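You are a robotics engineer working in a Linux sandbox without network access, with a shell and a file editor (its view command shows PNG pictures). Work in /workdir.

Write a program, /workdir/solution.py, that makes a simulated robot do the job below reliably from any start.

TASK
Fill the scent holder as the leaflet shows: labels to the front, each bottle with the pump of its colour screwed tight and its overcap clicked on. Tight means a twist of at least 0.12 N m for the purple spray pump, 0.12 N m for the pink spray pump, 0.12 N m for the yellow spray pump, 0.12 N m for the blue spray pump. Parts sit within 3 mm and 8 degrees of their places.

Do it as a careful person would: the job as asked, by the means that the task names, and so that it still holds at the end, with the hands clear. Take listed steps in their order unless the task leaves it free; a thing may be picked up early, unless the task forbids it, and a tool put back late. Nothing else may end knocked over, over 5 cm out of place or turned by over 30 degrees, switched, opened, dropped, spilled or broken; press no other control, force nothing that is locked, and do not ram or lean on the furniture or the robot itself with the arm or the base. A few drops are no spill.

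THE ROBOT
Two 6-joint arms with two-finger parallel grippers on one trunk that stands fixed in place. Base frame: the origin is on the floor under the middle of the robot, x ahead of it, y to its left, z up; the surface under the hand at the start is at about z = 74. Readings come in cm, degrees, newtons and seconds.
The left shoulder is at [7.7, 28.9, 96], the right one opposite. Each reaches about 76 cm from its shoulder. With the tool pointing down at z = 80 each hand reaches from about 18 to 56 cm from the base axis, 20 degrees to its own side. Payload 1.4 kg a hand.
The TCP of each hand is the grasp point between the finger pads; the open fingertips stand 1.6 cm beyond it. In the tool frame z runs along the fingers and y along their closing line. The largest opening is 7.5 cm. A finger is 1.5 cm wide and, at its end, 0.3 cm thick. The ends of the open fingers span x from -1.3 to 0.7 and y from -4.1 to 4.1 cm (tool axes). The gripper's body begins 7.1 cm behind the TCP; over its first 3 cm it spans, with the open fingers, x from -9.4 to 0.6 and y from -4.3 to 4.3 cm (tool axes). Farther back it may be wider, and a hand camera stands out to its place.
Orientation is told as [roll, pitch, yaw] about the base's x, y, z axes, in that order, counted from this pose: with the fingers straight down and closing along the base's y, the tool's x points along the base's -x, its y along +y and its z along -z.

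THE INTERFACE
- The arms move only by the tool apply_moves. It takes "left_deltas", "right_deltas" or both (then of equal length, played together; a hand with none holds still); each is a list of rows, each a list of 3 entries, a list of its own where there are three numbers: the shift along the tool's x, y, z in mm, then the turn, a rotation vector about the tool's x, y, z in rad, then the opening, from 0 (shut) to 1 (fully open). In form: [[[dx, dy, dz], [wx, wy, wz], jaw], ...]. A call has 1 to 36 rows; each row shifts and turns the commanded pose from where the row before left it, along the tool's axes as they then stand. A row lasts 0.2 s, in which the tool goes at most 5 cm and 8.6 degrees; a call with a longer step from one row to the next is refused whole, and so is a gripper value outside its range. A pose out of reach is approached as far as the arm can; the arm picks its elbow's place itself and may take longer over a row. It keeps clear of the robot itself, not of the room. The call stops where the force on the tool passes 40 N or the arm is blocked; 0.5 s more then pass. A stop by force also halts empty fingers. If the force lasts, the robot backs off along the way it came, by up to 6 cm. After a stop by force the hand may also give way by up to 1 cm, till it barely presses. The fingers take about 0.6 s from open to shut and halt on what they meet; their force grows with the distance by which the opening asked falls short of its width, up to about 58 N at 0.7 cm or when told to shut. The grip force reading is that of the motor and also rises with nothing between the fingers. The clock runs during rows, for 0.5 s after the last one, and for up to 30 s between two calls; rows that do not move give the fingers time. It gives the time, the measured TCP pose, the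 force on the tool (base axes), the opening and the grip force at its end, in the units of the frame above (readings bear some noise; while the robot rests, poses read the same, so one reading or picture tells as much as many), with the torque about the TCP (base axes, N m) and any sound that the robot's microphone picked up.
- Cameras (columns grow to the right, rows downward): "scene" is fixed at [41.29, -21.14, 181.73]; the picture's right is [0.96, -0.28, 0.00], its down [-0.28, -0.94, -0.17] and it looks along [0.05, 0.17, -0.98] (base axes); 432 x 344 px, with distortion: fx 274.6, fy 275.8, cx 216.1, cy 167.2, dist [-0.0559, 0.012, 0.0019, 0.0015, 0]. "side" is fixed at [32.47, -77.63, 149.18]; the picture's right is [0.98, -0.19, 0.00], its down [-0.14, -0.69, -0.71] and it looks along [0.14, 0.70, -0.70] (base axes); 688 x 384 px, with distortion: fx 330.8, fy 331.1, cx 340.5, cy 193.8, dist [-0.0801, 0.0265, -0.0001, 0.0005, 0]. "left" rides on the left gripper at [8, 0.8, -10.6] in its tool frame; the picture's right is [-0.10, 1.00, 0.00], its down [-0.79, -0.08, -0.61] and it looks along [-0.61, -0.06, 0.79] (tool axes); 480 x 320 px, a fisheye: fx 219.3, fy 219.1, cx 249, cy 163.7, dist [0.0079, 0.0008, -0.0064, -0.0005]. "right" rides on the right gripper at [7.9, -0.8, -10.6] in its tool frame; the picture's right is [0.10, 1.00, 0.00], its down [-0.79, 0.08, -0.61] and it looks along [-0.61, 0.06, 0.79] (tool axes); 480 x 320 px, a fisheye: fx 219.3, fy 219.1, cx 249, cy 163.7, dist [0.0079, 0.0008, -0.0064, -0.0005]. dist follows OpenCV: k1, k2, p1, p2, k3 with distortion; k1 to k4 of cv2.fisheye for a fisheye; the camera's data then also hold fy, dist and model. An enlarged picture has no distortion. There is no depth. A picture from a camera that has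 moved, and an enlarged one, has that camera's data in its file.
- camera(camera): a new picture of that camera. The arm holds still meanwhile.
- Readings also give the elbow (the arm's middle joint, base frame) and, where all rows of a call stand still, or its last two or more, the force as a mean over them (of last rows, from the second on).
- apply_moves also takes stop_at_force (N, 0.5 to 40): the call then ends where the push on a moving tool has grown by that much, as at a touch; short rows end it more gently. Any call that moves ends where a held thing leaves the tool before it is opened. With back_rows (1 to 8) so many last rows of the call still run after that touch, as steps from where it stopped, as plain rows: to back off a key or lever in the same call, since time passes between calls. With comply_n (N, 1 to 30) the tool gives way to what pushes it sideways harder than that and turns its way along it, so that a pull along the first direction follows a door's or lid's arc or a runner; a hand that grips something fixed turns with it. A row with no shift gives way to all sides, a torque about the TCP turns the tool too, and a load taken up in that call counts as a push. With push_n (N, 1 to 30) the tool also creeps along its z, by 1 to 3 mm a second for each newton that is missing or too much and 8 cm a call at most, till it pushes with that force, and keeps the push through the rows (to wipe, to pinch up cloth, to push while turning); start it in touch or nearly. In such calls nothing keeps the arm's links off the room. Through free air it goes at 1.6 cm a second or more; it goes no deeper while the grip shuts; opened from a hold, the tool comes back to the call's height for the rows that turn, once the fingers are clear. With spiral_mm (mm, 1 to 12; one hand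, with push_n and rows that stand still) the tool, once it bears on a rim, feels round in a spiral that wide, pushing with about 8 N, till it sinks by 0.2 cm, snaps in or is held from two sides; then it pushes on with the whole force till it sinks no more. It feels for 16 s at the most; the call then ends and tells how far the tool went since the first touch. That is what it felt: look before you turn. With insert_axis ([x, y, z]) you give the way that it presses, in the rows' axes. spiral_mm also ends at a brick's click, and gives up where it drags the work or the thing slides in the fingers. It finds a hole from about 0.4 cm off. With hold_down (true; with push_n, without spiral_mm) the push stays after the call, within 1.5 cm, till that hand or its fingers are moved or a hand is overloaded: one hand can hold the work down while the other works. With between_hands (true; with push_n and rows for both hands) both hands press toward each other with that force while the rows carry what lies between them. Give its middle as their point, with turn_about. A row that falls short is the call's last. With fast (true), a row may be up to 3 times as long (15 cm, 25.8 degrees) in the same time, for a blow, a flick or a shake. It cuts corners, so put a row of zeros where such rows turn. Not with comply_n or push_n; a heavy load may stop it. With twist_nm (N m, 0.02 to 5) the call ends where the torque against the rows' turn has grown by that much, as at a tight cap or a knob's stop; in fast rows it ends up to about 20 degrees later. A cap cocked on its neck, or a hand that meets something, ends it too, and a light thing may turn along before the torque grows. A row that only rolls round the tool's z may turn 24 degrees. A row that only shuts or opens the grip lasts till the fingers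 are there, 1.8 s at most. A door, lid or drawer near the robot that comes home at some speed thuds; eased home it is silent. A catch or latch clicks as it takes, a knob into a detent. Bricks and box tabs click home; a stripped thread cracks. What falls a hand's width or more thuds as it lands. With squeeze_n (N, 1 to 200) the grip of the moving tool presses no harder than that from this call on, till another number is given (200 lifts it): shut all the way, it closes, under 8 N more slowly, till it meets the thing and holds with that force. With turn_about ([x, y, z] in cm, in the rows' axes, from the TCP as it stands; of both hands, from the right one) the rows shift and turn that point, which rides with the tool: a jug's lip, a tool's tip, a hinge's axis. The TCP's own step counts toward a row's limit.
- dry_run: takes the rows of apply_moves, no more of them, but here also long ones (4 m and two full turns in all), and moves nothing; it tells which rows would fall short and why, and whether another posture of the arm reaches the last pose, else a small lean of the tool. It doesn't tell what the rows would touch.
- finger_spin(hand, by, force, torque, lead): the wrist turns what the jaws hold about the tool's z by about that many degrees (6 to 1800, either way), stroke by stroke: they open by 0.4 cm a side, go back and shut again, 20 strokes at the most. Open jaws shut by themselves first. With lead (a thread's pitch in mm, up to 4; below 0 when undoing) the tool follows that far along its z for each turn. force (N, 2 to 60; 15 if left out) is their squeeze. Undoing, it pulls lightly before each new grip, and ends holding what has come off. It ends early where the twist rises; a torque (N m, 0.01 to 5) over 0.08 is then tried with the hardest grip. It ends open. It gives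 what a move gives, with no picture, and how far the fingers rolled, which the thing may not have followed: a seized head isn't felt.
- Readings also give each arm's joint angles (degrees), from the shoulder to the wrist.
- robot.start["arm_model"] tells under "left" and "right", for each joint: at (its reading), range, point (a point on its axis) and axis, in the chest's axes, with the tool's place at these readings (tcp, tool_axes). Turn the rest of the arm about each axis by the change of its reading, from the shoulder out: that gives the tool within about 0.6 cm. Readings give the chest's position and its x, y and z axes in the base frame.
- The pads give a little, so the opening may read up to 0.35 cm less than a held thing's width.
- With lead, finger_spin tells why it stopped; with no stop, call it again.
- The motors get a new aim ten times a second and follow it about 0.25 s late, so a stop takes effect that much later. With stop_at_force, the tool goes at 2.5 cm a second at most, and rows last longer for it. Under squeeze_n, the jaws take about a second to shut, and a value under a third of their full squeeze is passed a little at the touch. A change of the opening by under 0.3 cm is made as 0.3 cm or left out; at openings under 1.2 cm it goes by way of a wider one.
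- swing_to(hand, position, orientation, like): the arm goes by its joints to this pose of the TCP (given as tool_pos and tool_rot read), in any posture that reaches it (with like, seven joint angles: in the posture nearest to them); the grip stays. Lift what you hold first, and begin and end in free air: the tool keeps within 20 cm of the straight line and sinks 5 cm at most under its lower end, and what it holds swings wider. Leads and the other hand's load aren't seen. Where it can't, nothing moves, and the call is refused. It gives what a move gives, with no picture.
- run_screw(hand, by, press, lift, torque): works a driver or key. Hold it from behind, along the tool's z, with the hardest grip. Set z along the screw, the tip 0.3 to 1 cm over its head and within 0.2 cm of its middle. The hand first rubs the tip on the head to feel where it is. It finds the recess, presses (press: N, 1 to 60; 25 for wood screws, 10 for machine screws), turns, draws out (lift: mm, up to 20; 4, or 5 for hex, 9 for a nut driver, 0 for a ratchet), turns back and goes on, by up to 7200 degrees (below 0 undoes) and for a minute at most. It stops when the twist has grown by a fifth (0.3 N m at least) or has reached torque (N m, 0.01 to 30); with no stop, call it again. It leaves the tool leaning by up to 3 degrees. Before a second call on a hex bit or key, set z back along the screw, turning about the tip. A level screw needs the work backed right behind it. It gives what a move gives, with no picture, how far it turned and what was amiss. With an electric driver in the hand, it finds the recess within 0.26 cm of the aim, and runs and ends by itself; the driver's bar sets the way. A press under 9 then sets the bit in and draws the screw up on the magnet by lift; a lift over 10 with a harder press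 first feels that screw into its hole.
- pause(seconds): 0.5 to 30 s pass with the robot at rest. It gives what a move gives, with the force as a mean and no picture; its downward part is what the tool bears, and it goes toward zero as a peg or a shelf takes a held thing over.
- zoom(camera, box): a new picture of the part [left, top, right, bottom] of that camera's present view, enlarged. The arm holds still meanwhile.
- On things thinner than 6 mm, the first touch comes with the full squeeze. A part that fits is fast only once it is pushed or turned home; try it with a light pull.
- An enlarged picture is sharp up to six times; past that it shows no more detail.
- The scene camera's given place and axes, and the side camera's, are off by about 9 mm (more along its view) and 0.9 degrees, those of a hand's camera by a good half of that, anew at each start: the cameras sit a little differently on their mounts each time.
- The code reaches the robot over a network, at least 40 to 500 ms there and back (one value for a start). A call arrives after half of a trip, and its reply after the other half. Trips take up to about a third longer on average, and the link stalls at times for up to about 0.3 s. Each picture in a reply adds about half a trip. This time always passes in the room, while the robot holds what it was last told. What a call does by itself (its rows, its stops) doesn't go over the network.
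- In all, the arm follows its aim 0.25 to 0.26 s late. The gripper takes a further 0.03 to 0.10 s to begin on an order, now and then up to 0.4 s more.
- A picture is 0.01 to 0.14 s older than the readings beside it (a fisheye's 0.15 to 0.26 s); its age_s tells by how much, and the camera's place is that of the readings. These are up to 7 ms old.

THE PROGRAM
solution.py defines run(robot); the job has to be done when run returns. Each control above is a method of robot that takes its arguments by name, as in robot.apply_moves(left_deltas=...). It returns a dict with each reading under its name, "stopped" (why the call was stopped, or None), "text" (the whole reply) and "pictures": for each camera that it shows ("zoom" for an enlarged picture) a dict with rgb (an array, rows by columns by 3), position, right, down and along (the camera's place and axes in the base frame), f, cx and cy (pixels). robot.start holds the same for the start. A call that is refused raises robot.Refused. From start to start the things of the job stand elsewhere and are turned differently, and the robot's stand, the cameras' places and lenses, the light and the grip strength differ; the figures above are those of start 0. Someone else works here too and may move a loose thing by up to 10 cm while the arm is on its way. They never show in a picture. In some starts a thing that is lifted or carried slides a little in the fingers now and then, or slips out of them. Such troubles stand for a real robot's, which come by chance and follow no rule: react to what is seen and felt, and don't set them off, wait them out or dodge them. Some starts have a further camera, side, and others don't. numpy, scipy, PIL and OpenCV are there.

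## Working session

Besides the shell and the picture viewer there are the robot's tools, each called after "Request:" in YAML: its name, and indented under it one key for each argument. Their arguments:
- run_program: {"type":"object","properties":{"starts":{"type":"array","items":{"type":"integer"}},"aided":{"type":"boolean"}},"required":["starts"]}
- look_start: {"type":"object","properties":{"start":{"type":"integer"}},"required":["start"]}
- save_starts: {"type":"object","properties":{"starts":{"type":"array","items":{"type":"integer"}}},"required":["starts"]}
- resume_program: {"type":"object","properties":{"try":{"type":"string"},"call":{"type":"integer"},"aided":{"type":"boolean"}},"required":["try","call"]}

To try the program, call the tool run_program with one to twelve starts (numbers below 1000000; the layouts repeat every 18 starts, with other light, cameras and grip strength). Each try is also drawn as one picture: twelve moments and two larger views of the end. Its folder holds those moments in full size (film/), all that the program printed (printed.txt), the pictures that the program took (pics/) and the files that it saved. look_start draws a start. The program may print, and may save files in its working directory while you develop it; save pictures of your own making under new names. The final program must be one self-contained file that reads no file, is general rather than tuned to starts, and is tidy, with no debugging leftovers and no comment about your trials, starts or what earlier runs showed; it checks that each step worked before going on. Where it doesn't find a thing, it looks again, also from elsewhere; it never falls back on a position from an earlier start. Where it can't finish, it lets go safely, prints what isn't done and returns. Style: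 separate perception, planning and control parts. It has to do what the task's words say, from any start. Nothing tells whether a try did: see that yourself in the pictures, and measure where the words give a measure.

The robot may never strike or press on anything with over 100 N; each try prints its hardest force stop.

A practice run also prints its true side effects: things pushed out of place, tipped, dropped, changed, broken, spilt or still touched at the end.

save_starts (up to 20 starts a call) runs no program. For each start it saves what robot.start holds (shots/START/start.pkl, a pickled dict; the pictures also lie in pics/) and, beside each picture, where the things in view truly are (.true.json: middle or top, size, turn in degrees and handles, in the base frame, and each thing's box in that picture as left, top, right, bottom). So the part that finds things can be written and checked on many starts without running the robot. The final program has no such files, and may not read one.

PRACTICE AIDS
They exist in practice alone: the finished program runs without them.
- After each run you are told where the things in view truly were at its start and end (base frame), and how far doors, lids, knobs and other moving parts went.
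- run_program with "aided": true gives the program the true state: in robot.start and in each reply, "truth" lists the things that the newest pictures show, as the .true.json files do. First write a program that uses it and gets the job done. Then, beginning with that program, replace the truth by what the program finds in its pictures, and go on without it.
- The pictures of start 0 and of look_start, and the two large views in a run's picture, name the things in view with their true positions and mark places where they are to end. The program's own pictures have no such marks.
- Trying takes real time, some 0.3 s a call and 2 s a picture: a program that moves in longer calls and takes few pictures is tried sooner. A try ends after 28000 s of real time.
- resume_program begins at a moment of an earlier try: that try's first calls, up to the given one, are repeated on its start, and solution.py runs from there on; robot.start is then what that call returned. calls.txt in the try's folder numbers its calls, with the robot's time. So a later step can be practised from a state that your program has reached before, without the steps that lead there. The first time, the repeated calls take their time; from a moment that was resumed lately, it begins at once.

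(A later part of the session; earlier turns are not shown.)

```bash
cd /workdir/dev && cat src/3_planning.py
```

```text
# ======================================================================================
# Planning
# ======================================================================================

# How each kind is held: its width, the height of the grip on it, the opening on the way in,
# the squeeze (N), how far above the grip the fingers pause before they pass its widest part,
# how far the empty hand rises to be clear of it, and how far it is lifted.
Hold = namedtuple("Hold", "width height opening squeeze poise rise lift")
HOLDS = {"bottle": Hold(2 * BOTTLE_HALF, 5.6, 6.4, 25, 4.0, 7.0, 7.0),
         "pump": Hold(2 * COLLAR_RADIUS, 1.2, 4.3, 20, 2.6, 5.5, 8.3),
         "cap": Hold(2 * CAP_RADIUS, 1.9, 5.2, 12, 3.0, 5.0, 4.5)}
# Makeshift holds for things that lie awkwardly: a cap by its two ends, a pump by its tube.
# The fingers may meet the tube at one of the SKEWS; it swivels into line as they close.
TUBE_HOLDS = [Hold(0.4, height, 2.6, 10, 1.4, 4.5, 4.5) for height in (-3.0, -5.5)]
SKEWS = (0, 20, -20, 40, -40)
END_HOLD = Hold(CAP_HEIGHT, CAP_HEIGHT / 2, 4.2, 12, 2.2, 5.0, 4.5)
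LEANS = np.arange(-175, 181, 5)
PARKED = {hand: tool_pose((19, 50 * side, 97), 58 * side, 0) for hand, side in zip(HANDS, (1, -1))}

Transfer = namedtuple("Transfer", "hand hold grasp skew goal final")
Stroke = namedtuple("Stroke", "hand lean first last")


@lru_cache(64)
def hand_spheres(opening):
    """Rows of x, y, z and radius that cover the hand, with a margin, in the tool frame."""
    finger = [(0.6, 0.2, 1.6, 0.12), (-0.57, 0.2, 1.6, 0.12), (0.6, 0.4, 0.5, 0.3),
              (-1.4, 0.4, 0.5, 0.3), (0.6, 0.6, -0.6, 0.35), (-2.3, 0.6, -0.6, 0.35),
              (0.2, 0.9, -2.2, 0.8), (-1.8, 0.9, -2.2, 0.8), (-3.5, 0.9, -2.2, 0.8)]
    finger += [(x, 1.1, -4.2, 1.3) for x in (-0.3, -2.6, -4.9)]
    finger += [(x, 1.2, -6.4, 1.7) for x in (-0.6, -4.0, -7.4)]
    spheres = [(x, side * (opening / 2 + y), z, r) for x, y, z, r in finger for side in (1, -1)]
    spheres += [(x, y, -9.0, 2.6) for x in (-0.9, -4.4, -7.9) for y in (-3.2, 0, 3.2)]
    spheres += [(-4.4, 0, z, 5.5) for z in (-13, -17, -21, -25)]
    spheres += [(3.0, 0, -12.5, 1.8), (5.6, 0, -12.0, 1.8), (8.6, 0, -11.4, 3.0)]
    return np.array(spheres)


def load_spheres(kind, in_hand):
    """Spheres that cover a held thing, in the tool frame."""
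    rows = {"bottle": [(x, y, z, 0.9) for x, y, z in corners((-1.4, 1.4), (-1.4, 1.4), (0.8, 4, 7))]
            + [(0, 0, 9, 1.2)],
            "pump": [(0, 0, z, 0.4) for z in (-6.5, -4.5, -2.5)] + [(0, 0, 1, 1.4), (0, 0, 3, 1)],
            "cap": [(0, 0, 1, 1.4), (0, 0, 2, 1.4)]}[kind]
    rows = np.array(rows, float)
    return np.c_[apply(in_hand, rows[:, :3]), rows[:, 3]]


def gaps(poses, spheres, bodies, horizon=4.0, floor=TABLE):
    """The room that each sphere has at each tool pose, up to the horizon."""
    points = spheres[:, :3] @ poses[:, :3, :3].transpose(0, 2, 1) + poses[:, None, :3, 3]
    radii = np.tile(spheres[:, 3], len(poses))
    points = points.reshape(-1, 3)
    room = np.minimum(points[:, 2] - floor - radii, horizon)
    for body in bodies:
        for solid in body.shape:
            if solid.facing is None:
                offsets = points - apply(body.pose, solid.middle)
                near = np.einsum("ij,ij->i", offsets, offsets) < (solid.radius + radii + horizon) ** 2
                gap = solid.gap(apply(inverse(body.pose), points[near])) - radii[near]
                room[near] = np.minimum(room[near], gap)
    return room.reshape(len(poses), -1)


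def line(start, end, step=2.0):
    """Poses along the straight way, without the first."""
    spin = Rotation.from_matrix(end[:3, :3] @ start[:3, :3].T).as_rotvec()
    count = int(np.ceil(max(distance(start, end), 25 * np.linalg.norm(spin), 1e-6) / step))
    return np.array([pose(Rotation.from_rotvec(t * spin).as_matrix() @ start[:3, :3],
                          (1 - t) * start[:3, 3] + t * end[:3, 3])
                     for t in np.arange(1, count + 1) / count])


def grasp_pose(hold, heading, lean):
    """The tool's pose in the frame of the thing that it holds."""
    return tool_pose((0, 0, hold.height), heading, lean) @ shift(z=-PAD)


@lru_cache(None)
def grasp_table(kind):
    """Grasps by [sort, variant], and each sort's hold. One sort's variants hold a thing alike."""
    hold, headings = HOLDS[kind], range(0, 360, 90) if kind == "bottle" else [0]
    sorts = [(hold, grasp_pose(hold, heading, lean)) for lean in LEANS for heading in headings]
    if kind == "pump":
        sorts += [(tube, grasp_pose(tube, 0, lean)) for tube in TUBE_HOLDS
                  for lean in LEANS[1::2] if abs(abs(lean) - 90) < 45]
    elif kind == "cap":
        sorts += [(END_HOLD, grasp_pose(END_HOLD, 0, 90) @ turn("Z", roll)) for roll in (90, -90)]
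    holds, grasps = zip(*sorts)
    turns = [turn("Z", heading) for heading in ([0] if kind == "bottle" else range(0, 360, 10))]
    return np.array(turns) @ np.array(grasps)[:, None], holds


class Planner:
    """Chooses hands, grasps, viewpoints and ways that the arms reach and that hit nothing."""

    def __init__(self, scene, models):
        self.scene, self.models = scene, models
        self.variety, self.random = 0.0, np.random.default_rng(0)

    def chance(self, shape=None):
        """A random cost, so that a plan that has failed is not chosen over and over."""
        return self.variety * self.random.random(shape)

    def bearing(self, hand, point):
        x, y = (point - self.models[hand].chain.points[0])[:2]
        return np.degrees(np.arctan2(y, x))

    def strain(self, hand, poses, least=5.0):
        """A cost that grows toward the joints' limits; inf where they are too near."""
        model = self.models[hand]
        low, high = model.chain.limits
        q = model.joints(poses)
        both = np.array([q, q + model.errors[:6]])
        room = np.degrees(np.minimum(both - low, high - both)).min(0)
        room[:, 2] = np.minimum(0.6 * (room[:, 2] - 8), 10 * model.chain.spare_reach(q))
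        room = np.nan_to_num(room, nan=-1.0)
        cost = np.clip(1 - room / 25, 0, 1) ** 2 @ [1, 1, 2.5, 1.5, 1, 1]
        return np.where(room.min(1) > least, cost, np.inf)

    def hand_cost(self, hand, poses, hold, bodies):
        """The cost of having the open hand at these poses, and of rising from them."""
        cost = self.strain(hand, poses)
        some = np.isfinite(cost)
        cost[some] += self.strain(hand, shift(z=hold.lift) @ poses[some]) if some.any() else 0
        for rise in (0, hold.rise / 2):
            some = np.isfinite(cost)
            if some.any():
                room = gaps(shift(z=rise) @ poses[some], hand_spheres(hold.opening), bodies, 1.0)
                crowding = 0.25 * ((1 - room) ** 2).sum(1)
                cost[some] += np.where(room.min(1) > 0, crowding, np.inf)
        leans_back, askew = poses[:, 2, 0] > 0.05, abs(poses[:, 2, 1])
        return cost + 0.7 * (1 + poses[:, 2, 2]) + 2.5 * leans_back + 12 * askew

    def unseen(self, hand, poses, marks, bodies):
        """The share of these marks that the bodies hide from the hand's camera at each pose."""
        eyes = (poses @ self.models[hand].mount)[:, :3, 3]
        return np.array([hidden(eye, marks, bodies).mean() for eye in eyes])

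    def blindness(self, hand, poses, thing):
        """The cost of what the neighbours in the holder hide from the camera at these poses."""
        height = HOLDER_HEIGHT if thing.kind == "bottle" else SHOULDER
        marks = apply(self.scene.goal(self.scene.bottles[thing.colour]),
                      corners((-2, 2), (-2, 2), [height]))
        bodies = [Body(other.shape, other.pose) for other in self.scene.things
                  if other.placed and other.colour != thing.colour]
        return 9 * np.maximum(self.unseen(hand, shift(z=1.5) @ poses, marks, bodies) - 0.25, 0)

    def grasp_costs(self, thing, placements, slope=0.1, skew=0):
        """Costs by [placement, hand, sort, variant], of grasps from above that close level.

        On a tube, the closing line may have this slope, and be turned by `skew`.
        """
        (table, holds), placements = grasp_table(thing.kind), np.array(placements)
        table = table @ turn("Z", skew)
        upward = np.einsum("pi,svij->psvj", placements[:, 2, :3], table[..., :3, :3])
        askew = abs(upward[..., 1]) - abs(upward[..., 1]).min((1, 2), keepdims=True)
        costs = np.full((len(placements), len(HANDS), *table.shape[:2]), np.inf)
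        for hold in dict.fromkeys(holds):
            usable = (upward[..., 2] < -0.4) & (askew < slope if hold in TUBE_HOLDS
                                                else (askew < 0.1) & (skew == 0))
            usable[:, [other != hold for other in holds]] = False
            if hold != HOLDS[thing.kind]:
                usable[[not is_lying(T) for T in placements]] = False
            p, s, v = np.nonzero(usable)
            for k, hand in enumerate(HANDS if len(p) else ()):
                costs[p, k, s, v] = self.hand_cost(hand, placements[p] @ table[s, v], hold,
                                                   self.scene.bodies(thing))
        return costs

    def first_costs(self, thing):
        """Costs by [hand, sort, variant, skew] of taking the thing, in sight, from where it is."""
        costs = np.stack([self.grasp_costs(thing, [thing.pose], 0.45, skew)[0] + abs(skew) / 20
                          for skew in SKEWS], -1)
        poses = thing.pose @ grasp_table(thing.kind)[0][:, :, None] @ [turn("Z", s) for s in SKEWS]
        hold = HOLDS[thing.kind]
        marks = apply(thing.pose, lathe(*[(hold.width / 2, hold.height + z) for z in (-0.5, 1)],
                                        steps=8))
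        for hand, cost in zip(HANDS, costs):
            some = np.isfinite(cost)
            cost[some] += 6 * self.unseen(hand, poses[some], marks, self.scene.bodies(thing))
        return costs + self.chance(costs.shape)

    def final_costs(self, thing):
        """Costs by [hand, sort] of putting the thing in its place."""
        goal = self.scene.goal(thing)
        costs, poses = self.grasp_costs(thing, [goal])[0], goal @ grasp_table(thing.kind)[0]
        costs[:, poses[..., 2, 0] > 0.05] = np.inf
        for hand, cost in zip(HANDS, costs):
            some = np.isfinite(cost)
            cost[some] += self.blindness(hand, poses[some], thing)
        return costs.min(-1)

    def free_spots(self, thing, may_lie):
        """Poses on the table, with room around, in which the thing may be set down.

        A cap that is upside down is tilted as far as the hand can, and topples the rest.
        """
        spots, xs, ys = [], (32, 37, 42), np.arange(-30, 31, 6)
        square = thing.kind == "bottle"
        rests = [rest for rest, _ in RESTS[thing.kind] if rest[2, 2] > -0.8]
        if thing.kind == "cap" and thing.pose[2, 2] < -0.8:
            rests = [lying(CAP_RADIUS, CAP_HEIGHT, 20)]
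        for rest in rests:
            if not is_lying(rest):
                spots += list(grid(xs, ys, range(0, 360, 15) if square else [0], rest))
            elif may_lie:
                for roll in range(0, 360, 90) if square else [0]:
                    spots += list(grid(xs, ys, range(0, 360, 30 if square else 15),
                                       shift(z=0.3) @ rest @ turn("Z", roll)))
        if not spots:
            return []
        spots = np.array(spots)
        room = gaps(spots, load_spheres(thing.kind, np.eye(4)), self.scene.bodies(thing), floor=0)
        return list(spots[room.min(1) > 3.5])

    def transfer(self, thing, direct=True, held=None):
        """The next move of the thing: to its goal, or to a spot from which it gets there best.

        `held` names the hand, the hold and the thing's pose in the hand, if it is held already.
        """
        (table, holds), now = grasp_table(thing.kind), self.first_costs(thing)
        if held:
            hand, hold, in_hand = held
            likeness = np.einsum("svij,ji->sv", table[..., :3, :3], in_hand[:3, :3]).max(1)
            likeness[[other != hold for other in holds]] = -np.inf
            now[:] = np.inf
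            now[HANDS.index(hand), likeness.argmax()] = 0
        first, last = now.min((2, 3)), self.final_costs(thing)
        places, ways = [self.scene.goal(thing)], [last + (0 if direct else np.inf)]
        spots = []
        if np.isfinite(first.min()) and (first + ways[0]).min() > 5:
            spots = self.free_spots(thing, bool(held) or thing.pose[2, 2] < 0.8)
        if spots:
            lies = np.array([is_lying(spot) for spot in spots])[:, None, None]
            costs = self.grasp_costs(thing, spots).min(-1) + 1.5 * lies + self.chance(lies.shape)
            if thing.kind == "bottle" and not thing.known:
                costs += 1 - np.array(spots)[:, :1, 1:2]
            finish = np.where(lies & (not direct and thing.kind == "bottle"), np.inf, last)
            by_spot = np.full(costs.shape, np.inf)
            for _ in range(3):
                onward = (costs + np.minimum(finish, by_spot.min(0))).min((1, 2), keepdims=True)
                by_spot = costs + onward + 2
            places, ways = places + spots, ways + list(by_spot)
        total = first + np.array(ways)
        if not np.isfinite(total.min()):
            raise Impasse(f"no hand can bring the {thing} to its place")
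        place, hand, sort = np.unravel_index(total.argmin(), total.shape)
        variant, skew = divmod(now[hand, sort].argmin(), len(SKEWS))
        return Transfer(HANDS[hand], holds[sort], table[sort, variant], SKEWS[skew], places[place],
                        place == 0)

    def best_yaw(self, hand, thing, goal, hold, in_hand):
        """The goal of a round thing, turned about its axis so that the hand is at ease."""
        goals = np.array([goal @ turn("Z", yaw) for yaw in range(0, 360, 5)])
        poses = goals @ inverse(in_hand)
        cost = (self.hand_cost(hand, poses, hold, self.scene.bodies(thing))
                + self.chance(len(poses))
                + self.blindness(hand, poses, thing) * (goal[2, 3] > TABLE + SHOULDER))
        if not np.isfinite(cost.min()):
            raise Setback(f"the {hand} hand cannot place the {thing} as it holds it")
        return goals[cost.argmin()]

    def drop_off(self, hand, thing, lean):
        """A tool pose with the fingertips just over the table, where there is most room."""
        places = corners(np.arange(32, 60, 3), np.arange(-45, 46, 3), [TABLE + 2.6])
        poses = np.array([tool_pose(place, self.bearing(hand, place), lean) for place in places])
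        bodies = self.scene.bodies(thing)
        cost = self.hand_cost(hand, poses, HOLDS["bottle"], bodies)
        cost -= 0.3 * gaps(poses, np.zeros((1, 4)), bodies, 12.0, floor=0)[:, 0]
        if not np.isfinite(cost.min()):
            raise Setback(f"there is no room to put down the {thing}")
        return poses[cost.argmin()]

    def stroke(self, pump):
        """The hand, lean and headings that give the longest easy turn of a pump's collar."""
        headings = np.arange(180, -181, -5)
        bodies = self.scene.bodies(pump)
        options = []
        for hand, lean in itertools.product(HANDS, range(0, 46, 5)):
            poses = np.array([shift(*pump.pose[:3, 3]) @ grasp_pose(HOLDS["pump"], heading, lean)
                              for heading in headings])
            easy = ((self.strain(hand, poses, 8) < 1.2)
                    & np.isfinite(self.strain(hand, shift(z=HOLDS["pump"].rise) @ poses, 2))
                    & (gaps(poses, hand_spheres(HOLDS["pump"].opening), bodies).min(1) > 0.25))
            changes = np.flatnonzero(np.diff(np.r_[0, easy, 0])).reshape(-1, 2)
            options += [Stroke(hand, lean, headings[a], headings[b - 1]) for a, b in changes]
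        options = [option for option in options if option.first - option.last >= 30]
        if not options:
            raise Impasse(f"no hand can turn the {pump}")
        return max(options, key=lambda option: min(option.first - option.last, 190)
                   - 0.8 * abs(option.lean - 15) - 40 * self.chance())

    def pressing(self, thing, top, busy):
        """The hand and tool pose with which to press on top of a thing; `busy` is near already."""
        options = corners(np.arange(-100, 101, 10), np.arange(5, 41, 5), [0])
        poses = np.array([tool_pose(top, heading, lean) @ shift(*-FINGERTIP)
                          for heading, lean, _ in options])
        room = gaps(poses, hand_spheres(0.0), self.scene.bodies(thing), 2.0).min(1)
        costs = np.array([self.strain(hand, poses, 8) + self.strain(hand, shift(z=3) @ poses)
                          + abs(options[:, 0] - self.bearing(hand, top)) / 90
                          + abs(options[:, 1] - 11) / 10 + (2 - room) + 0.6 * (hand != busy)
                          + self.chance(len(poses)) for hand in HANDS])
        if not np.isfinite(costs.min()):
            raise Impasse(f"no hand can press on the {thing}")
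        hand, best = np.unravel_index(costs.argmin(), costs.shape)
        return HANDS[hand], poses[best]

    def viewpoint(self, hand, points, aside=0, lean=25, range_=24, but=()):
        """A tool pose, near the one asked for, from which the camera sees these points well."""
        target = points.mean(0)
        bearing = self.bearing(hand, target)
        eye = self.models[hand].mount[:3, 3]
        options = corners(aside + np.arange(-60, 61, 15), np.arange(-30, 56, 10),
                          range_ + np.array([-3, 0, 4, 8, 14]))
        poses = np.array([tool_pose(target, bearing + a, b) @ shift(*-eye - d * np.array([-0.38, 0, 0.92]))
                          for a, b, d in options])
        cost = (self.strain(hand, poses, 8) + self.chance(len(poses))
                + (abs(options - [aside, lean, range_]) / [45, 35, 14]).sum(1))
        bodies = self.scene.bodies()
        cost[gaps(poses, hand_spheres(FULL_OPENING), bodies).min(1) < 3] = np.inf
        if not np.isfinite(cost.min()):
            raise Setback(f"the {hand} hand has no place to look from")
        for k in cost.argsort()[:40]:
            cost[k] += 4 * hidden(apply(poses[k], eye), points, self.scene.bodies(*but)).mean() - 10
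        return poses[cost.argmin()]

    def arc(self, hand, start, end, lift, bow, extra_turn):
        """A way round the shoulder that rises by `lift` and draws in by `bow` on its middle."""
        pivot = self.models[hand].chain.points[0] * [1, 1, 0]
        ends = np.array([start[:3, 3], end[:3, 3]]) - pivot
        polar = np.c_[np.hypot(*ends.T[:2]), np.arctan2(ends[:, 1], ends[:, 0]), ends[:, 2]]
        change = Rotation.from_matrix(end[:3, :3] @ start[:3, :3].T)
        yaw = wrap(2 * np.arctan2(*change.as_quat()[2:]), 2 * np.pi)
        tip = (Rotation.from_rotvec(-yaw * UP) * change).as_rotvec()
        yaw -= np.sign(yaw) * 2 * np.pi * extra_turn
        length = distance(start, end) + 2 * np.hypot(lift, bow) + 20 * np.hypot(yaw, np.linalg.norm(tip))
        s = np.linspace(0, np.pi, int(length / 2.5) + 3)[1:, None]
        t, bump = (1 - np.cos(s)) / 2, np.sin(s)
        radius, angle, z = (polar[0] + t * (polar[1] - polar[0]) + bump * [-bow, 0, lift]).T
        poses = np.tile(np.eye(4), (len(t), 1, 1))
        poses[:, :3, 3] = pivot + np.c_[radius * np.cos(angle), radius * np.sin(angle), z]
        poses[:, :3, :3] = (Rotation.from_rotvec(t * yaw * UP)
                            * Rotation.from_rotvec(t * tip)).as_matrix() @ start[:3, :3]
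        return poses

    def route(self, hand, start, end, spheres, but=()):
        """A way through free air, as low and as straight as keeps well clear of all things."""
        bodies = self.scene.bodies(*but)
        at_ends = gaps(np.array([start, end]), spheres, bodies)
        shapes = sorted(itertools.product((0, 2, 4, 7, 11, 16), (0, 4, 9, 15), (0, 1)),
                        key=lambda shape: shape[0] + 0.7 * shape[1] + 30 * shape[2])
        best, best_lack = None, 2.2
        cornered = np.isinf(self.strain(hand, start, 0.5)[0])
        for shape in shapes:
            path = self.arc(hand, start, end, *shape)
            if np.isfinite(self.strain(hand, path, 0.5)[5 * cornered:]).all():
                away = [np.linalg.norm(path[:, :3, 3] - T[:3, 3], axis=1)[:, None] for T in (start, end)]
                wanted = np.minimum(3.0, np.minimum(*(room - 0.2 + 0.2 * far
                                                      for room, far in zip(at_ends, away))))
                room = gaps(path, spheres, bodies)
                lack = (wanted - room).max() + 5 * (room < np.minimum(wanted, 0.6) - 0.2).any()
                if lack < 0.1:
                    return path
                if lack < best_lack:
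                    best, best_lack = path, lack
        if best is None:
            raise Setback(f"the {hand} hand finds no free way")
        return best
```

```bash
cd /workdir/dev && sed -n 1,380p src/5_job.py
```

```text
# ======================================================================================
# The job
# ======================================================================================

def outline_box(thing, margin):
    """The corners of a box round the thing."""
    points = apply(thing.pose, np.vstack([solid.points for solid in thing.shape]))
    return corners(*zip(points.min(0) - margin, points.max(0) + margin))


class Job:
    # Offsets, along and across the camera's view, at which a fit is tried.
    SEARCH = np.array([(0, 0), (0.13, 0), (-0.13, 0), (0, 0), (0.26, 0), (-0.26, 0), (0.06, 0.1),
                       (0.06, -0.1), (-0.12, 0.1), (-0.12, -0.1), (0.38, 0), (-0.38, 0)])
    TURNING_SQUEEZE, HARDEST_SQUEEZE, TIGHT, MOST_TURNS = 31, 43, 0.17, 4
    ROUNDS, ATTEMPTS = 4, 6

    def __init__(self, robot):
        self.calibration = Calibration(robot.start)
        self.cameras = Cameras(robot, self.calibration)
        self.scene = Scene()
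        self.planner = Planner(self.scene, self.calibration.models)
        self.arms = {hand: Arm(robot, hand, self.calibration.models[hand]) for hand in HANDS}
        self.busy = self.arms["left"]
        self.parked = set()
        self.held = self.hold = self.grip = self.in_hand = None
        self.mishaps = 0

    # ---- moving about

    def travel(self, arm, goal):
        """Takes the hand through free air, with the other arm out of the way."""
        for other in self.arms.values():
            if other is not arm:
                self.park(other)
        self.parked.discard(arm.hand)
        self.go(arm, goal)

    def spheres(self, arm):
        load = [load_spheres(self.held.kind, self.in_hand)] if self.held else []
        return np.vstack([hand_spheres(round(arm.width, 1)), *load])

    def go(self, arm, goal):
        self.busy = arm
        arm.regain_aim()
        before = arm.q
        arm.follow(self.planner.route(arm.hand, arm.tool, goal, self.spheres(arm), [self.held]))
        arm.learn(before, arm.sense)

    def park(self, arm):
        if arm.hand not in self.parked:
            self.go(arm, PARKED[arm.hand])
            self.parked.add(arm.hand)

    def withdraw(self, arm):
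        """Rises straight up until hand and load are clear of all things."""
        for _ in range(7):
            above = shift(z=2) @ arm.tool
            room = gaps(arm.tool[None], self.spheres(arm), self.scene.bodies(self.held)).min()
            if room > 2 or np.isinf(self.planner.strain(arm.hand, above, 1)[0]):
                break
            arm.move(above, 1.0)

    # ---- looking

    def look(self, arm, points):
        """A close-up of these points, and the fingers as they stand in it."""
        picture = self.cameras.close_up(arm.hand, arm.camera, points)
        return picture, Body(arm.fingers.shape, arm.model.tool(picture.joints))

    def view(self, points, **options):
        """Takes the nearer hand's camera to where it sees these points well."""
        arm = self.arms["left" if points[:, 1].mean() > 0 else "right"]
        self.travel(arm, self.planner.viewpoint(arm.hand, points, **options))
        return arm

    def sweep(self, upset=False):
        """Searches picture after picture for what is missing, and pauses after each."""
        for name in self.calibration.given:
            for arm in self.arms.values():
                self.park(arm)
            picture = self.cameras.overview(name)
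            if upset and name == "scene":
                self.scene.review(picture, self.scene.loose(), upset=True)
            self.scene.survey(picture, upset=upset)
            yield
        for y, x in itertools.product((38, 13, -13, -38), (38, 58)):
            arm = self.view(corners((x - 6, x + 6), (y - 8, y + 8), [TABLE + 2]), lean=15, range_=38)
            self.scene.survey(self.cameras.overview(arm.hand), [arm.fingers], upset)
            yield

    def look_around(self, arm, thing, goal):
        """Makes sure that nothing has been moved into the way down to this tool pose."""
        near = [other for other in self.scene.loose() if other not in (self.held, self.scene.stand)
                and np.linalg.norm(other.middle - goal[:3, 3]) < 24]
        self.scene.review(self.cameras.overview(arm.hand), near, [arm.fingers])
        room = gaps(goal[None], self.spheres(arm), self.scene.bodies(thing), floor=0).min()
        if room < -0.4:
            raise Setback(f"something is in the way of the {thing}")

    def sight_holder(self, name, picture, others):
        holder = self.scene.holder
        near = around(holder.pose, 4.5, range(-9, 10, 3))
        found = search(picture, holder.shape, near, (2, 2, 1.5, 3, 3, 4), others)
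        if found.score > 0.3:
            found = fit(picture, Body(holder.shape, found.pose), (2, 2, 2, 4, 4, 4), others, 0.4)
        if found.score < 0.65:
            raise Setback("the holder does not show well")
        self.calibration.add(name, picture, found)
        return found.pose

    def sight_fingers(self, arm):
        for opening in (4.5, FULL_OPENING):
            arm.set_jaw(opening)
            arm.send([arm.aim] * 2)
            shape = finger_shape(round(arm.width, 2), 3)
            picture, fingers = self.look(arm, apply(arm.tool, corners((-2, 2), (-5, 5), (-1, 2))))
            tries = [fit(picture, Body(shape, fingers.pose @ shift(x, y)), [0.6] * 6, (), 0.6,
                         fingers.pose) for x in (-0.5, 0, 0.5) for y in (-0.5, 0, 0.5)]
            found = max(tries, key=lambda result: result.score)
            if found.score > 0.3:
                self.calibration.add(arm.hand, picture, found, of_holder=False)

    def update_calibration(self):
        """Solves anew; what the scene camera found moves with that camera."""
        old = self.calibration.camera("scene")
        self.calibration.solve()
        new = self.calibration.camera("scene")
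        for thing in self.scene.things:
            if thing.pose is not None:
                line_of_sight = new[:3, :3] @ apply(inverse(old), thing.middle)
                seen = new[:3, 3] + line_of_sight * (thing.middle[2] - new[2, 3]) / line_of_sight[2]
                thing.pose = shift(*seen - thing.middle) @ thing.pose
        self.scene.holder.pose = self.calibration.holder

    def calibrate(self):
        """Looks at the holder from many postures to learn where the hands truly are."""
        scene, holder = self.scene, self.scene.holder
        self.calibration.holder = standing(*holder.pose[:2, 3], yaw_of(holder.pose))
        picture = self.cameras.close_up("scene", self.calibration.camera("scene"),
                                        outline_box(holder, 3))
        with suppress(*TROUBLE):
            self.sight_holder("scene", picture, scene.bodies(holder))
        plates = np.zeros((len(POCKETS), len(COLOURS)))
        for arm, side in zip(self.arms.values(), (1, -1)):
            views = [(0, 15, 36, 0), (40, 10, 32, 4), (30, 45, 30, -5), (0, 50, 34, 0),
                     (-35, 35, 28, 5), (-30, 0, 27, 0), (5, 25, 24, -4)]
            for k, (aside, lean, range_, y) in enumerate(views):
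                target = apply(holder.pose, corners((-3, 3), side * y + np.arange(-8, 9, 4), [2]))
                with suppress(*TROUBLE):
                    self.travel(arm, self.planner.viewpoint(arm.hand, target, side * aside, lean,
                                                            range_, [holder]))
                    picture, fingers = self.look(arm, outline_box(holder, 3 if k < 2 else 1))
                    others = [*scene.bodies(holder), fingers]
                    plates += read_plates(picture, self.sight_holder(arm.hand, picture, others),
                                          others)
                order = tuple(COLOURS[best] for best in plates.argmax(1))
                if len(set(order)) == len(order) and plates.max(1).min() > 0.5:
                    holder.plates = order
                if k == 0:
                    self.sight_fingers(arm)
                if k in (0, 2, len(views) - 1):
                    self.update_calibration()
        if not holder.plates:
            raise Setback("the holder's name plates cannot be read")

    def locate(self, arm, thing, leeway=2.0):
        """Finds a loose thing near where it is thought to be, from where the hand is now.

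        Returns the picture, and what else stands in it.
        """
        picture, fingers = self.look(arm, outline_box(thing, 0.7 * leeway + 0.3))
        in_stand = thing.kind == "pump" and not is_lying(thing.pose)
        others = [*self.scene.bodies(thing, self.scene.stand if in_stand else None), fingers]
        spread = Scene.NEAR_BY if abs(wrap(lean_of(thing.pose), 180)) < 5 else Scene.ASKEW
        turned = leeway > 1 and (thing.kind == "bottle" or is_lying(thing.pose))
        poses = around(thing.pose, leeway, range(-45, 45, 9) if turned else [0])
        found = search(picture, thing.shape, poses, spread, others)
        if found.score < 0.8:
            start = thing.pose if found.pose is None else found.pose
            better = track(picture, Body(thing.shape, start), spread, others)
            found = better if better.score > max(found.score, 0.75) else found
        if found.score < 0.5:
            raise Setback(f"the {thing} is not where it was")
        round_side_up = thing.kind != "bottle" and is_lying(found.pose)
        thing.pose = levelled(found.pose) if round_side_up else found.pose
        return picture, others

    def inspect(self, thing):
        """Looks at a loose thing from near by, from more sides till label or open end are known."""
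        for aside in (0, 45, -45):
            arm = self.view(outline_box(thing, -0.7), aside=aside, but=[thing])
            height, upright = thing.pose[2, 3], lean_of(thing.pose) < 5
            thing.note_looks(*self.locate(arm, thing))
            lowest = apply(thing.pose, thing.shape[0].points)[:, 2].min()
            if upright and lean_of(thing.pose) < 20:
                thing.pose = standing(*thing.pose[:2, 3], yaw_of(thing.pose), height)
            elif lowest < TABLE + 0.6:
                thing.pose = shift(z=TABLE - lowest) @ thing.pose
            if thing.known or thing.kind == "bottle" and is_lying(thing.pose):
                break

    def spot_mounted(self, arm, thing):
        """Tells whether a pump or cap is seen upright on its bottle, and takes note of it."""
        thing.pose = self.scene.goal(thing) @ shift(z=0.6 * ENGAGED[thing.kind])
        with suppress(*TROUBLE):
            height = self.sight_stack(arm, thing.colour, thing)[1]
            thing.placed = bool(height < self.scene.seat_height(thing) + ENGAGED[thing.kind])
            return True
        thing.pose = None
        return False

    def spot(self, thing, point):
        """Looks for a lost thing round a point, however it may rest there."""
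        goal = self.scene.goal(thing)
        at_goal = np.linalg.norm((point - goal[:3, 3])[:2]) < 5
        box = point + corners((-4, 4), (-4, 4), (-1, 3))
        thing.pose = None
        thing.assume(0)
        arm = self.view(box, lean=35 if at_goal else 15, range_=28)
        if at_goal and thing.kind != "bottle" and self.spot_mounted(arm, thing):
            return True
        picture, fingers = self.look(arm, point + corners((-7, 7), (-7, 7), (-2, 4)))
        steps = np.arange(-4.5, 4.6, 0.4)
        sets = self.scene.possible_poses(thing, True, point[0] + steps, point[1] + steps)
        if at_goal:
            sets.insert(0, around(goal, 1.5, heights=(0, 0.7, 1.4)))
        found = self.scene.seek(picture, thing, sets, [fingers], rummage, Scene.NEAR_BY)
        if found.score < 0.55:
            return False
        thing.pose = found.pose
        off = inverse(goal) @ found.pose
        thing.placed = bool(thing.kind == "bottle" and np.linalg.norm(off[:2, 3]) < 1.2
                            and lean_of(off) < 6 and off[2, 3] < 0.8)
        return True

    def find(self, thing):
        """Looks for a lost thing: on the table, in its place, and where it was last."""
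        leads = [apply(self.scene.goal(thing), (0, 0, 2))]
        if thing.pose is not None:
            leads.append(np.r_[thing.middle[:2], TABLE + 3])
        thing.pose, thing.placed = None, False
        for _ in self.sweep(upset=True):
            if thing.pose is not None:
                leads.insert(0, thing.middle)
            while leads:
                if self.spot(thing, leads.pop(0)):
                    return
        raise Setback(f"the {thing} cannot be found")

    def sight_stack(self, arm, colour, top=None):
        """The pose of a seated bottle as seen from here, and the height of its topmost part."""
        bottle, pump, cap = parts = self.scene.parts(colour)
        picture, fingers = self.look(arm, apply(bottle.pose, corners((-2.6, 2.6), (-2.6, 2.6), (2, 13.5))))
        mounted = parts[:parts.index(top or bottle) + 1]
        heights = [apply(inverse(bottle.pose), part.pose[:3, 3])[2] for part in mounted]
        others = [*self.scene.bodies(*mounted), fingers]

        def stack(count):
            return sum((raised(part.shape, height)
                        for part, height in zip(mounted[:count], heights)), ())

        found = track(picture, Body(stack(3), bottle.pose), (0.5, 0.5, 0.4, 0.6, 0.6, 3), others,
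                      bottle.pose)
        if top is not None and not top.done:
            heights[-1], score = height_on_axis(
                picture, top.shape, found.pose, self.scene.seat_height(top) + np.arange(0, 1.5, 0.28),
                [*others, Body(stack(-1), found.pose)])
            if score < 0.55:
                raise Setback(f"the {top} is not in its place")
            top.pose = bottle.pose @ shift(z=heights[-1])
            found = fit(picture, Body(stack(3), found.pose), (0.5, 0.5, 0.4, 0.4, 0.4, 3), others, 0.2)
        if found.score < 0.45:
            raise Setback(f"the {bottle} is not in its pocket")
        return found.pose, heights[-1]

    def sight_axis(self, arm, colour, top, height):
        """An upright pose on the bottle's axis, this high above its foot."""
        return shift(*apply(self.sight_stack(arm, colour, top)[0], (0, 0, height)))

    def has_lost_hold(self, arm):
        return arm.width < min(0.6, self.hold.width - 0.45)

    def check_hold(self, arm):
        """Measures how the held thing sits in the fingers."""
        thing = self.held
        thing.pose = arm.tool @ self.in_hand
        if self.has_lost_hold(arm):
            raise Setback(f"the {thing} has slipped out of the fingers")
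        shape = pump_shape(thing.colour, tube=True) if thing.kind == "pump" else thing.shape
        if thing.kind == "bottle":
            ratio = (arm.width + 0.03) / self.hold.width
            shape = squeezed(shape, self.in_hand[1, :3], ratio if 0.9 < ratio < 1 else 1)
        for leeway in (1, 4):
            picture, fingers = self.look(arm, outline_box(Body(shape, thing.pose), leeway - 0.5))
            found = fit_held(picture, Body(shape, fingers.pose @ self.grip), fingers.pose,
                             [fingers, *self.scene.bodies(thing)], leeway)
            if found.score > 0.6:
                break
        if found.score < 0.45:
            raise Setback(f"the {thing} does not sit in the fingers as it should")
        self.in_hand, thing.pose = inverse(fingers.pose) @ found.pose, found.pose
        change = to_twist(inverse(self.grip) @ self.in_hand)
        if np.linalg.norm(change[:3]) > 0.3 or np.linalg.norm(change[3:5]) > 0.05:
            self.grip = self.in_hand

    # ---- handling

    def pick(self, arm, thing, plan):
        """Takes a thing, and looks at it anew at each stage of the way down."""
        hold, grasp = plan.hold, plan.grasp @ turn("Z", plan.skew)
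        arm.jaw = hold.opening
        self.travel(arm, shift(z=hold.rise) @ thing.pose @ grasp)
        self.locate(arm, thing, 1.5)
        self.look_around(arm, thing, thing.pose @ grasp)
        arm.settle(shift(z=hold.rise - 0.5) @ thing.pose @ grasp, within=0.35, tries=2, height=0.3)
        arm.move(shift(z=hold.poise) @ thing.pose @ grasp, 0.6)
        self.locate(arm, thing, 1.0)
        arm.settle(shift(z=hold.poise) @ thing.pose @ grasp, within=0.25, height=0.5)
        arm.move(shift(z=0.4) @ thing.pose @ grasp, 0.4)
        arm.settle(thing.pose @ grasp, within=0.15)
        self.locate(arm, thing, 0.6)
        arm.settle(thing.pose @ grasp, within=0.15)
        arm.set_jaw(0, hold.squeeze)
        if abs(arm.width - hold.width + 0.15) > 0.45:
            raise Setback(f"the fingers miss the {thing}")
        off = to_twist(inverse(arm.tool) @ thing.pose @ grasp)
        self.in_hand = self.grip = from_twist(off * [1, 0, 1, 0, 1, 0]) @ inverse(plan.grasp)
        self.held, self.hold, self.mishaps = thing, hold, 0
        arm.rise(hold.lift, 0.5, 2.2)
        self.check_hold(arm)

    def release(self, arm):
        self.held.pose = arm.tool @ self.in_hand
        self.held = None
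        arm.set_jaw(self.hold.opening)
        arm.rise(self.hold.rise, leg=3.6)

    def holding(self, T, height=0.0):
        """The tool pose that has the held thing this far above the pose T."""
        return shift(z=height) @ T @ inverse(self.in_hand)

    def set_down(self, arm, spot):
        """Puts the held thing on the table."""
        thing = self.held
        if thing.kind != "bottle":
            spot = self.planner.best_yaw(arm.hand, thing, spot, self.hold, self.in_hand)
        self.travel(arm, self.holding(spot, 5))
        self.check_hold(arm)
        self.look_around(arm, thing, self.holding(spot))
        middle = apply(self.in_hand, thing.shape[0].middle)
        arm.move(self.holding(spot, 1.6))
        arm.settle(self.holding(spot, 1.3), middle, 0.2, height=0.5)
        arm.sink(self.holding(spot, -1), middle, lag=0.7)
        place = apply(arm.tool, middle) - apply(spot, thing.shape[0].middle)
        self.release(arm)
        thing.pose = shift(*place[:2]) @ spot
        if thing.kind == "cap" and is_lying(spot) and not self.spot(thing, thing.middle):
            raise Setback(f"the {thing} has rolled away")

    def put_away(self, arm):
        """Lowers whatever is held to the table by feel, and lets go."""
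        tool = self.planner.drop_off(arm.hand, self.held, np.clip(180 - lean_of(arm.tool), 10, 35))
        self.travel(arm, shift(z=10) @ tool)
        arm.sink(tool, FINGERTIP)
        self.release(arm)

    def feed(self, arm, sight, depth, point=(0, 0, 0), radius=0.0, ahead=0.0, within=0.04,
             onward=0.0, joins=False):
        """Lowers the held thing past an edge; where it catches, it is lifted and tried again.

        `sight` measures the pose at which the thing is level with that edge. With `onward`,
        the thing must then go down freely to that depth. With `joins`, it may take hold of the
        bottle unfelt; a bottle that is seen to come up with it is set down again.
        """
        along = arm.camera[:2, 2] / np.linalg.norm(arm.camera[:2, 2])
        offsets = (self.SEARCH * within / 0.04 + [ahead, 0]) @ [along, along[::-1] * [-1, 1]]
        gate = first = sight()
```

```bash
cd /workdir/dev && sed -n 381,700p src/5_job.py
```

```text
        for offset in offsets:
            lead = apply(self.in_hand, point)
            if arm.height(self.holding(gate), lead) < 0.25:
                arm.hoist(self.holding(gate, 0.35), lead)
            arm.settle(shift(*offset) @ self.holding(gate, 0.5), lead, 0.22, 4, 0.6, 0.5 + PAST)
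            gate = sight()
            lead = apply(self.in_hand, point)
            if joins and gate[2, 3] > first[2, 3] + 0.42:
                arm.sink(self.holding(first, -depth), lead)
                return offset
            if arm.height(self.holding(gate), lead) > -PAST and lean_of(self.held.pose) > 12:
                raise Setback(f"the {self.held} has tilted in the fingers")
            arm.line_up(shift(*offset) @ self.holding(gate), lead, radius, within)
            if arm.plunge(self.holding(gate, -depth), lead) < depth - 0.38:
                if not onward or arm.sink(shift(*offset) @ self.holding(gate, -onward), lead) < 0.5:
                    return offset
                arm.rise(0.8 - arm.height(self.holding(gate), lead))
        raise Setback(f"the {self.held} does not go in")

    # ---- bottles

    def sight_pocket(self, arm, thing):
        """The bottle's goal as the hand's camera sees the holder from here."""
        self.check_hold(arm)
        holder, goal = self.scene.holder, self.scene.goal(thing)
        picture, fingers = self.look(arm, apply(goal, corners((-9, 9), (-4, 4), (0, 3))))
        found = track(picture, Body(holder.shape, holder.pose), (0.6, 0.6, 0.5, 0.7, 0.7, 1.5),
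                      [*self.scene.bodies(holder), fingers], shift(*goal[:3, 3]))
        if found.score < 0.4:
            raise Setback("the holder is not where it was")
        return found.pose @ inverse(holder.pose) @ goal

    def seat(self, arm, bottle):
        """Lowers the held bottle into its pocket."""
        goal, rim = self.scene.goal(bottle), HOLDER_HEIGHT - POCKET_FLOOR
        self.travel(arm, self.holding(goal, rim + 4))
        self.check_hold(arm)
        arm.move(self.holding(goal, rim + 1.3))
        goal = self.sight_pocket(arm, bottle)
        arm.settle(self.holding(goal, rim + 0.6), self.in_hand[:3, 3], 0.12, height=0.4)
        self.feed(arm, lambda: self.sight_pocket(arm, bottle) @ shift(z=rim - BOTTLE_BEVEL), 0.6,
                  radius=3.0, ahead=-0.06)
        arm.sink(self.holding(goal, -0.1), self.in_hand[:3, 3], lag=0.8)
        self.release(arm)
        bottle.placed = True

    def check_seat(self, bottle):
        """Makes sure that the bottle stands on the floor of its pocket, its label to the front."""
        goal = bottle.pose = self.scene.goal(bottle)
        bottle.assume(2)
        arm, box = self.busy, outline_box(bottle, -0.7)
        self.travel(arm, self.planner.viewpoint(
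            arm.hand, box, -self.planner.bearing(arm.hand, goal[:3, 3]), 35, but=[bottle, self.scene.holder]))
        bottle.note_looks(*self.locate(arm, bottle, 1.0))
        off = inverse(goal) @ bottle.pose
        if np.linalg.norm(off[:3, 3]) > 1.2:
            raise Setback(f"the {bottle} does not stand right in its pocket")
        bottle.placed = bottle.done = bool(abs(yaw_of(off)) < 8)
        if bottle.done:
            bottle.pose = goal
            bottle.assume(8)

    # ---- pumps

    def insert(self, arm, pump):
        """Threads the pump's tube into the bottle and sets its collar on the thread."""
        bottle = self.scene.bottles[pump.colour]
        mouth = bottle.pose @ shift(z=BOTTLE_HEIGHT)
        mouth = self.planner.best_yaw(arm.hand, pump, mouth, self.hold, self.in_hand)

        def sight(height=0.0):
            self.check_hold(arm)
            return (self.sight_axis(arm, pump.colour, None, BOTTLE_HEIGHT + height)
                    @ pose(mouth[:3, :3]))

        self.travel(arm, self.holding(mouth, TUBE_LENGTH + 2))
        self.feed(arm, lambda: sight(TUBE_LENGTH), 0.7, (0, 0, -TUBE_LENGTH), within=0.11, onward=3.2)
        arm.sink(self.holding(sight(), 1.3), self.in_hand[:3, 3], step=0.6, lag=1.3)
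        self.feed(arm, sight, BOTTLE_HEIGHT - THREAD_START + 0.2, ahead=0.17, joins=True)
        self.release(arm)
        pump.pose, pump.placed = bottle.pose @ shift(z=THREAD_START), True

    def screw(self, pump):
        """Turns the collar stroke by stroke until it is down and the twist has clearly risen."""
        stroke = self.planner.stroke(pump)
        arm, hold = self.arms[stroke.hand], HOLDS["pump"]
        headings = np.linspace(stroke.first - 8, stroke.last, (stroke.first - stroke.last) // 25 + 2)
        feet = np.array([self.scene.bottles[pump.colour].pose[:3, 3]] * 2)
        height = pump.pose[2, 3] - feet[0, 2]

        def sight(end):
            """Notes where the bottle is seen from one end of the stroke."""
            nonlocal height
            seen, height = self.sight_stack(arm, pump.colour, pump)
            feet[end] = apply(seen, (0, 0, height)) - height * UP
            if height > PUMP_SEAT + ENGAGED["pump"]:
                raise Setback(f"the {pump} is not on the thread")

        def at(heading, rise=0.0):
            share = (headings[0] - heading) / (headings[0] - headings[-1])
            return (shift(*feet[0] + share * (feet[1] - feet[0]) + (height + rise) * UP)
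                    @ grasp_pose(hold, heading, stroke.lean))

        def swivel(first, last, step, rise=0.0):
            between = np.linspace(first, last, int(abs(last - first) / step) + 2)
            arm.follow(np.array([at(heading, rise) for heading in between[1:]]))

        arm.jaw = hold.opening
        self.travel(arm, at(stroke.first, hold.rise))
        sight(slice(None))
        arm.move(at(stroke.first, 2.5))
        arm.settle(at(stroke.first, 2.5), within=0.25, height=0.3)
        arm.move(at(stroke.first), 1.0)
        swivel(stroke.first, headings[0], 4)
        free, squeeze, turned, stalls = [arm.twist], self.TURNING_SQUEEZE, 0, 0
        while turned < self.MOST_TURNS * 360:
            sight(0 if turned else slice(None))
            arm.settle(at(headings[0]), within=0.13)
            arm.set_jaw(0, squeeze)
            if abs(arm.width - hold.width + 0.15) > 0.45:
                raise Setback(f"the fingers miss the {pump}")
            twists, before = [], height
            for first, last in zip(headings, headings[1:]):
                swivel(first, last, 4, -0.1)
                twists.append(arm.twist)
                turned += first - last
                tight = len(twists) > 1 and min(twists[-2:]) - np.median(free) > self.TIGHT
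                if tight:
                    break
            arm.set_jaw(hold.opening - 0.4)
            sight([] if tight else 1)
            stalls = stalls + 1 if tight else 0
            if tight and (height < PUMP_SEAT + 0.2 or stalls > 1 and turned > 700):
                arm.move(at(last, hold.rise), 1.0, 2.6)
                pump.pose, pump.done = self.scene.goal(pump), True
                return
            if height > PUMP_SEAT + 0.15:
                free += twists
            elif before < PUMP_SEAT + 0.08:
                squeeze = min(squeeze + 6, self.HARDEST_SQUEEZE)
            start = arm.q
            swivel(last, headings[0], 7)
            arm.learn(start, arm.sense)
        raise Setback(f"the {pump} does not get tight")

    # ---- overcaps

    def cover(self, arm, cap):
        """Slips the cap over the pump's head and ferrule."""
        pump, head = self.scene.pumps[cap.colour], PUMP_HEIGHT - COLLAR_HEIGHT
        goal = self.planner.best_yaw(arm.hand, cap, self.scene.goal(cap), self.hold, self.in_hand)

        def sight(height):
            self.check_hold(arm)
            return self.sight_axis(arm, cap.colour, pump, CAP_SEAT + height) @ pose(goal[:3, :3])

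        self.travel(arm, self.holding(goal, head + 2.5))
        self.feed(arm, lambda: sight(head), 0.7, within=0.08)
        self.feed(arm, lambda: sight(FERRULE_HEIGHT), FERRULE_HEIGHT, joins=True)
        self.release(arm)
        cap.pose, cap.placed = self.scene.goal(cap), True

    def click(self, cap):
        """Presses on the cap with the shut fingers until it snaps home."""
        def snapped():
            return any(arm.heard("snap", "click") for arm in self.arms.values())

        def sight():
            seen, height = self.sight_stack(arm, cap.colour, cap)
            if height > CAP_SEAT + ENGAGED["cap"]:
                raise Setback(f"the {cap} sits too high on its pump")
            return apply(seen, (0, 0, height + CAP_HEIGHT))

        hand, tool = self.planner.pressing(cap, apply(cap.pose, (0, 0, CAP_HEIGHT)), self.busy.hand)
        arm = self.arms[hand]
        arm.jaw = HOLDS["cap"].opening
        self.travel(arm, shift(z=3) @ tool)
        tool = shift(*sight() - apply(tool, FINGERTIP)) @ tool
        if not snapped():
            arm.set_jaw(0, 10)
            arm.move(shift(z=1.0) @ tool, 1.0)
            arm.settle(shift(z=0.6) @ tool, FINGERTIP, 0.22)
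            arm.line_up(tool, FINGERTIP, within=0.1)
            arm.plunge(shift(z=-1) @ tool, FINGERTIP, lag=0.7)
            arm.press(FINGERTIP, range(5, 36, 3), snapped)
            arm.rise(3)
            arm.set_jaw(HOLDS["cap"].opening)
            sight()
        cap.pose, cap.done = self.scene.goal(cap), snapped()

    # ---- the whole

    def prepare(self):
        """Finds all things and learns the arms' errors."""
        for hand, arm in self.arms.items():
            arm.swing(arm.model.joints(PARKED[hand])[0])
            self.parked.add(hand)
        for _ in self.sweep():
            if not self.scene.missing():
                break
        if self.scene.holder.pose is None:
            raise Setback("the holder cannot be found")
        self.calibrate()

    def carry(self, thing, put_in_place):
        """Takes a thing to its place, or to the table if it needs another grip."""
        if not self.held:
            self.inspect(thing)
        direct = thing.known and not (self.held and self.mishaps > 1)
        plan = self.planner.transfer(thing, direct,
                                     self.held and (self.busy.hand, self.hold, self.in_hand))
        arm = self.arms[plan.hand]
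        if not self.held:
            self.pick(arm, thing, plan)
        if plan.final:
            put_in_place(arm, thing)
        else:
            self.set_down(arm, plan.goal)

    def free_hand(self, opening):
        """Gets the busy hand clear. What it holds it keeps, unless that may be stuck on a bottle."""
        arm = self.busy
        if self.held and self.has_lost_hold(arm):
            self.held = None
        if self.held and self.held.kind in CAPTIVE:
            off = apply(inverse(self.scene.goal(self.held)), apply(arm.tool, self.in_hand[:3, 3]))
            if np.linalg.norm(off[:2]) < 1.5 and off[2] < CAPTIVE[self.held.kind]:
                self.release(arm)
        if not self.held and arm.width > 0.6 and arm.jaw == 0:
            arm.set_jaw(max(opening, min(arm.width + 1, FULL_OPENING)))
        self.withdraw(arm)

    def recover(self, thing):
        """Finds out how things stand after a setback."""
        self.busy.send([self.busy.aim] * 4)
        self.free_hand(HOLDS[thing.kind].opening)
        self.mishaps += 1
        if self.held and self.mishaps < 4:
            self.check_hold(self.busy)
            return
        if self.held:
            self.put_away(self.busy)
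        self.find(thing)

    def install(self, thing):
        """Puts a thing in its place and makes it fast, with as many new starts as it takes."""
        put_in_place, make_fast = {"bottle": (self.seat, self.check_seat),
                                   "pump": (self.insert, self.screw),
                                   "cap": (self.cover, self.click)}[thing.kind]
        upset = thing.pose is None or bool(thing.troubles)
        for _ in range(self.ATTEMPTS):
            self.planner.variety = np.clip(len(thing.troubles) - 1, 0, 3)
            try:
                if upset:
                    self.recover(thing)
                if not thing.placed:
                    for arm in self.arms.values():
                        arm.sounds.clear()
                    self.carry(thing, put_in_place)
                if thing.placed:
                    make_fast(thing)
                if thing.done:
                    return
                upset = False
            except TROUBLE as trouble:
                thing.troubles.append(str(trouble))
                upset = True
                if isinstance(trouble, Impasse) and not self.held:
                    break
        self.let_go()

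    def let_go(self):
        """Puts down what is held, and takes both hands away."""
        with suppress(*TROUBLE):
            self.free_hand(0)
            if self.held:
                self.put_away(self.busy)
        for arm in self.arms.values():
            with suppress(*TROUBLE):
                self.park(arm)

    def work(self):
        """Bottles, pumps, caps. A thing that cannot be done now gets another turn later."""
        self.prepare()
        for step, _, colour in itertools.product(range(3), range(self.ROUNDS),
                                                 self.scene.holder.plates):
            *below, part = self.scene.parts(colour)[:step + 1]
            if not self.held and not part.done and all(other.done for other in below):
                self.install(part)


def run(robot):
    job = Job(robot)
    try:
        job.work()
    except TROUBLE as trouble:
        print(f"Stopped: {trouble}.")
    job.let_go()
    undone = [part for colour in COLOURS for part in job.scene.parts(colour) if not part.done]
    for part in undone:
        print(f"Not done: the {part}" + (f" ({part.troubles[-1]})." if part.troubles else "."))
    if not undone:
        print("The holder is filled.")
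```

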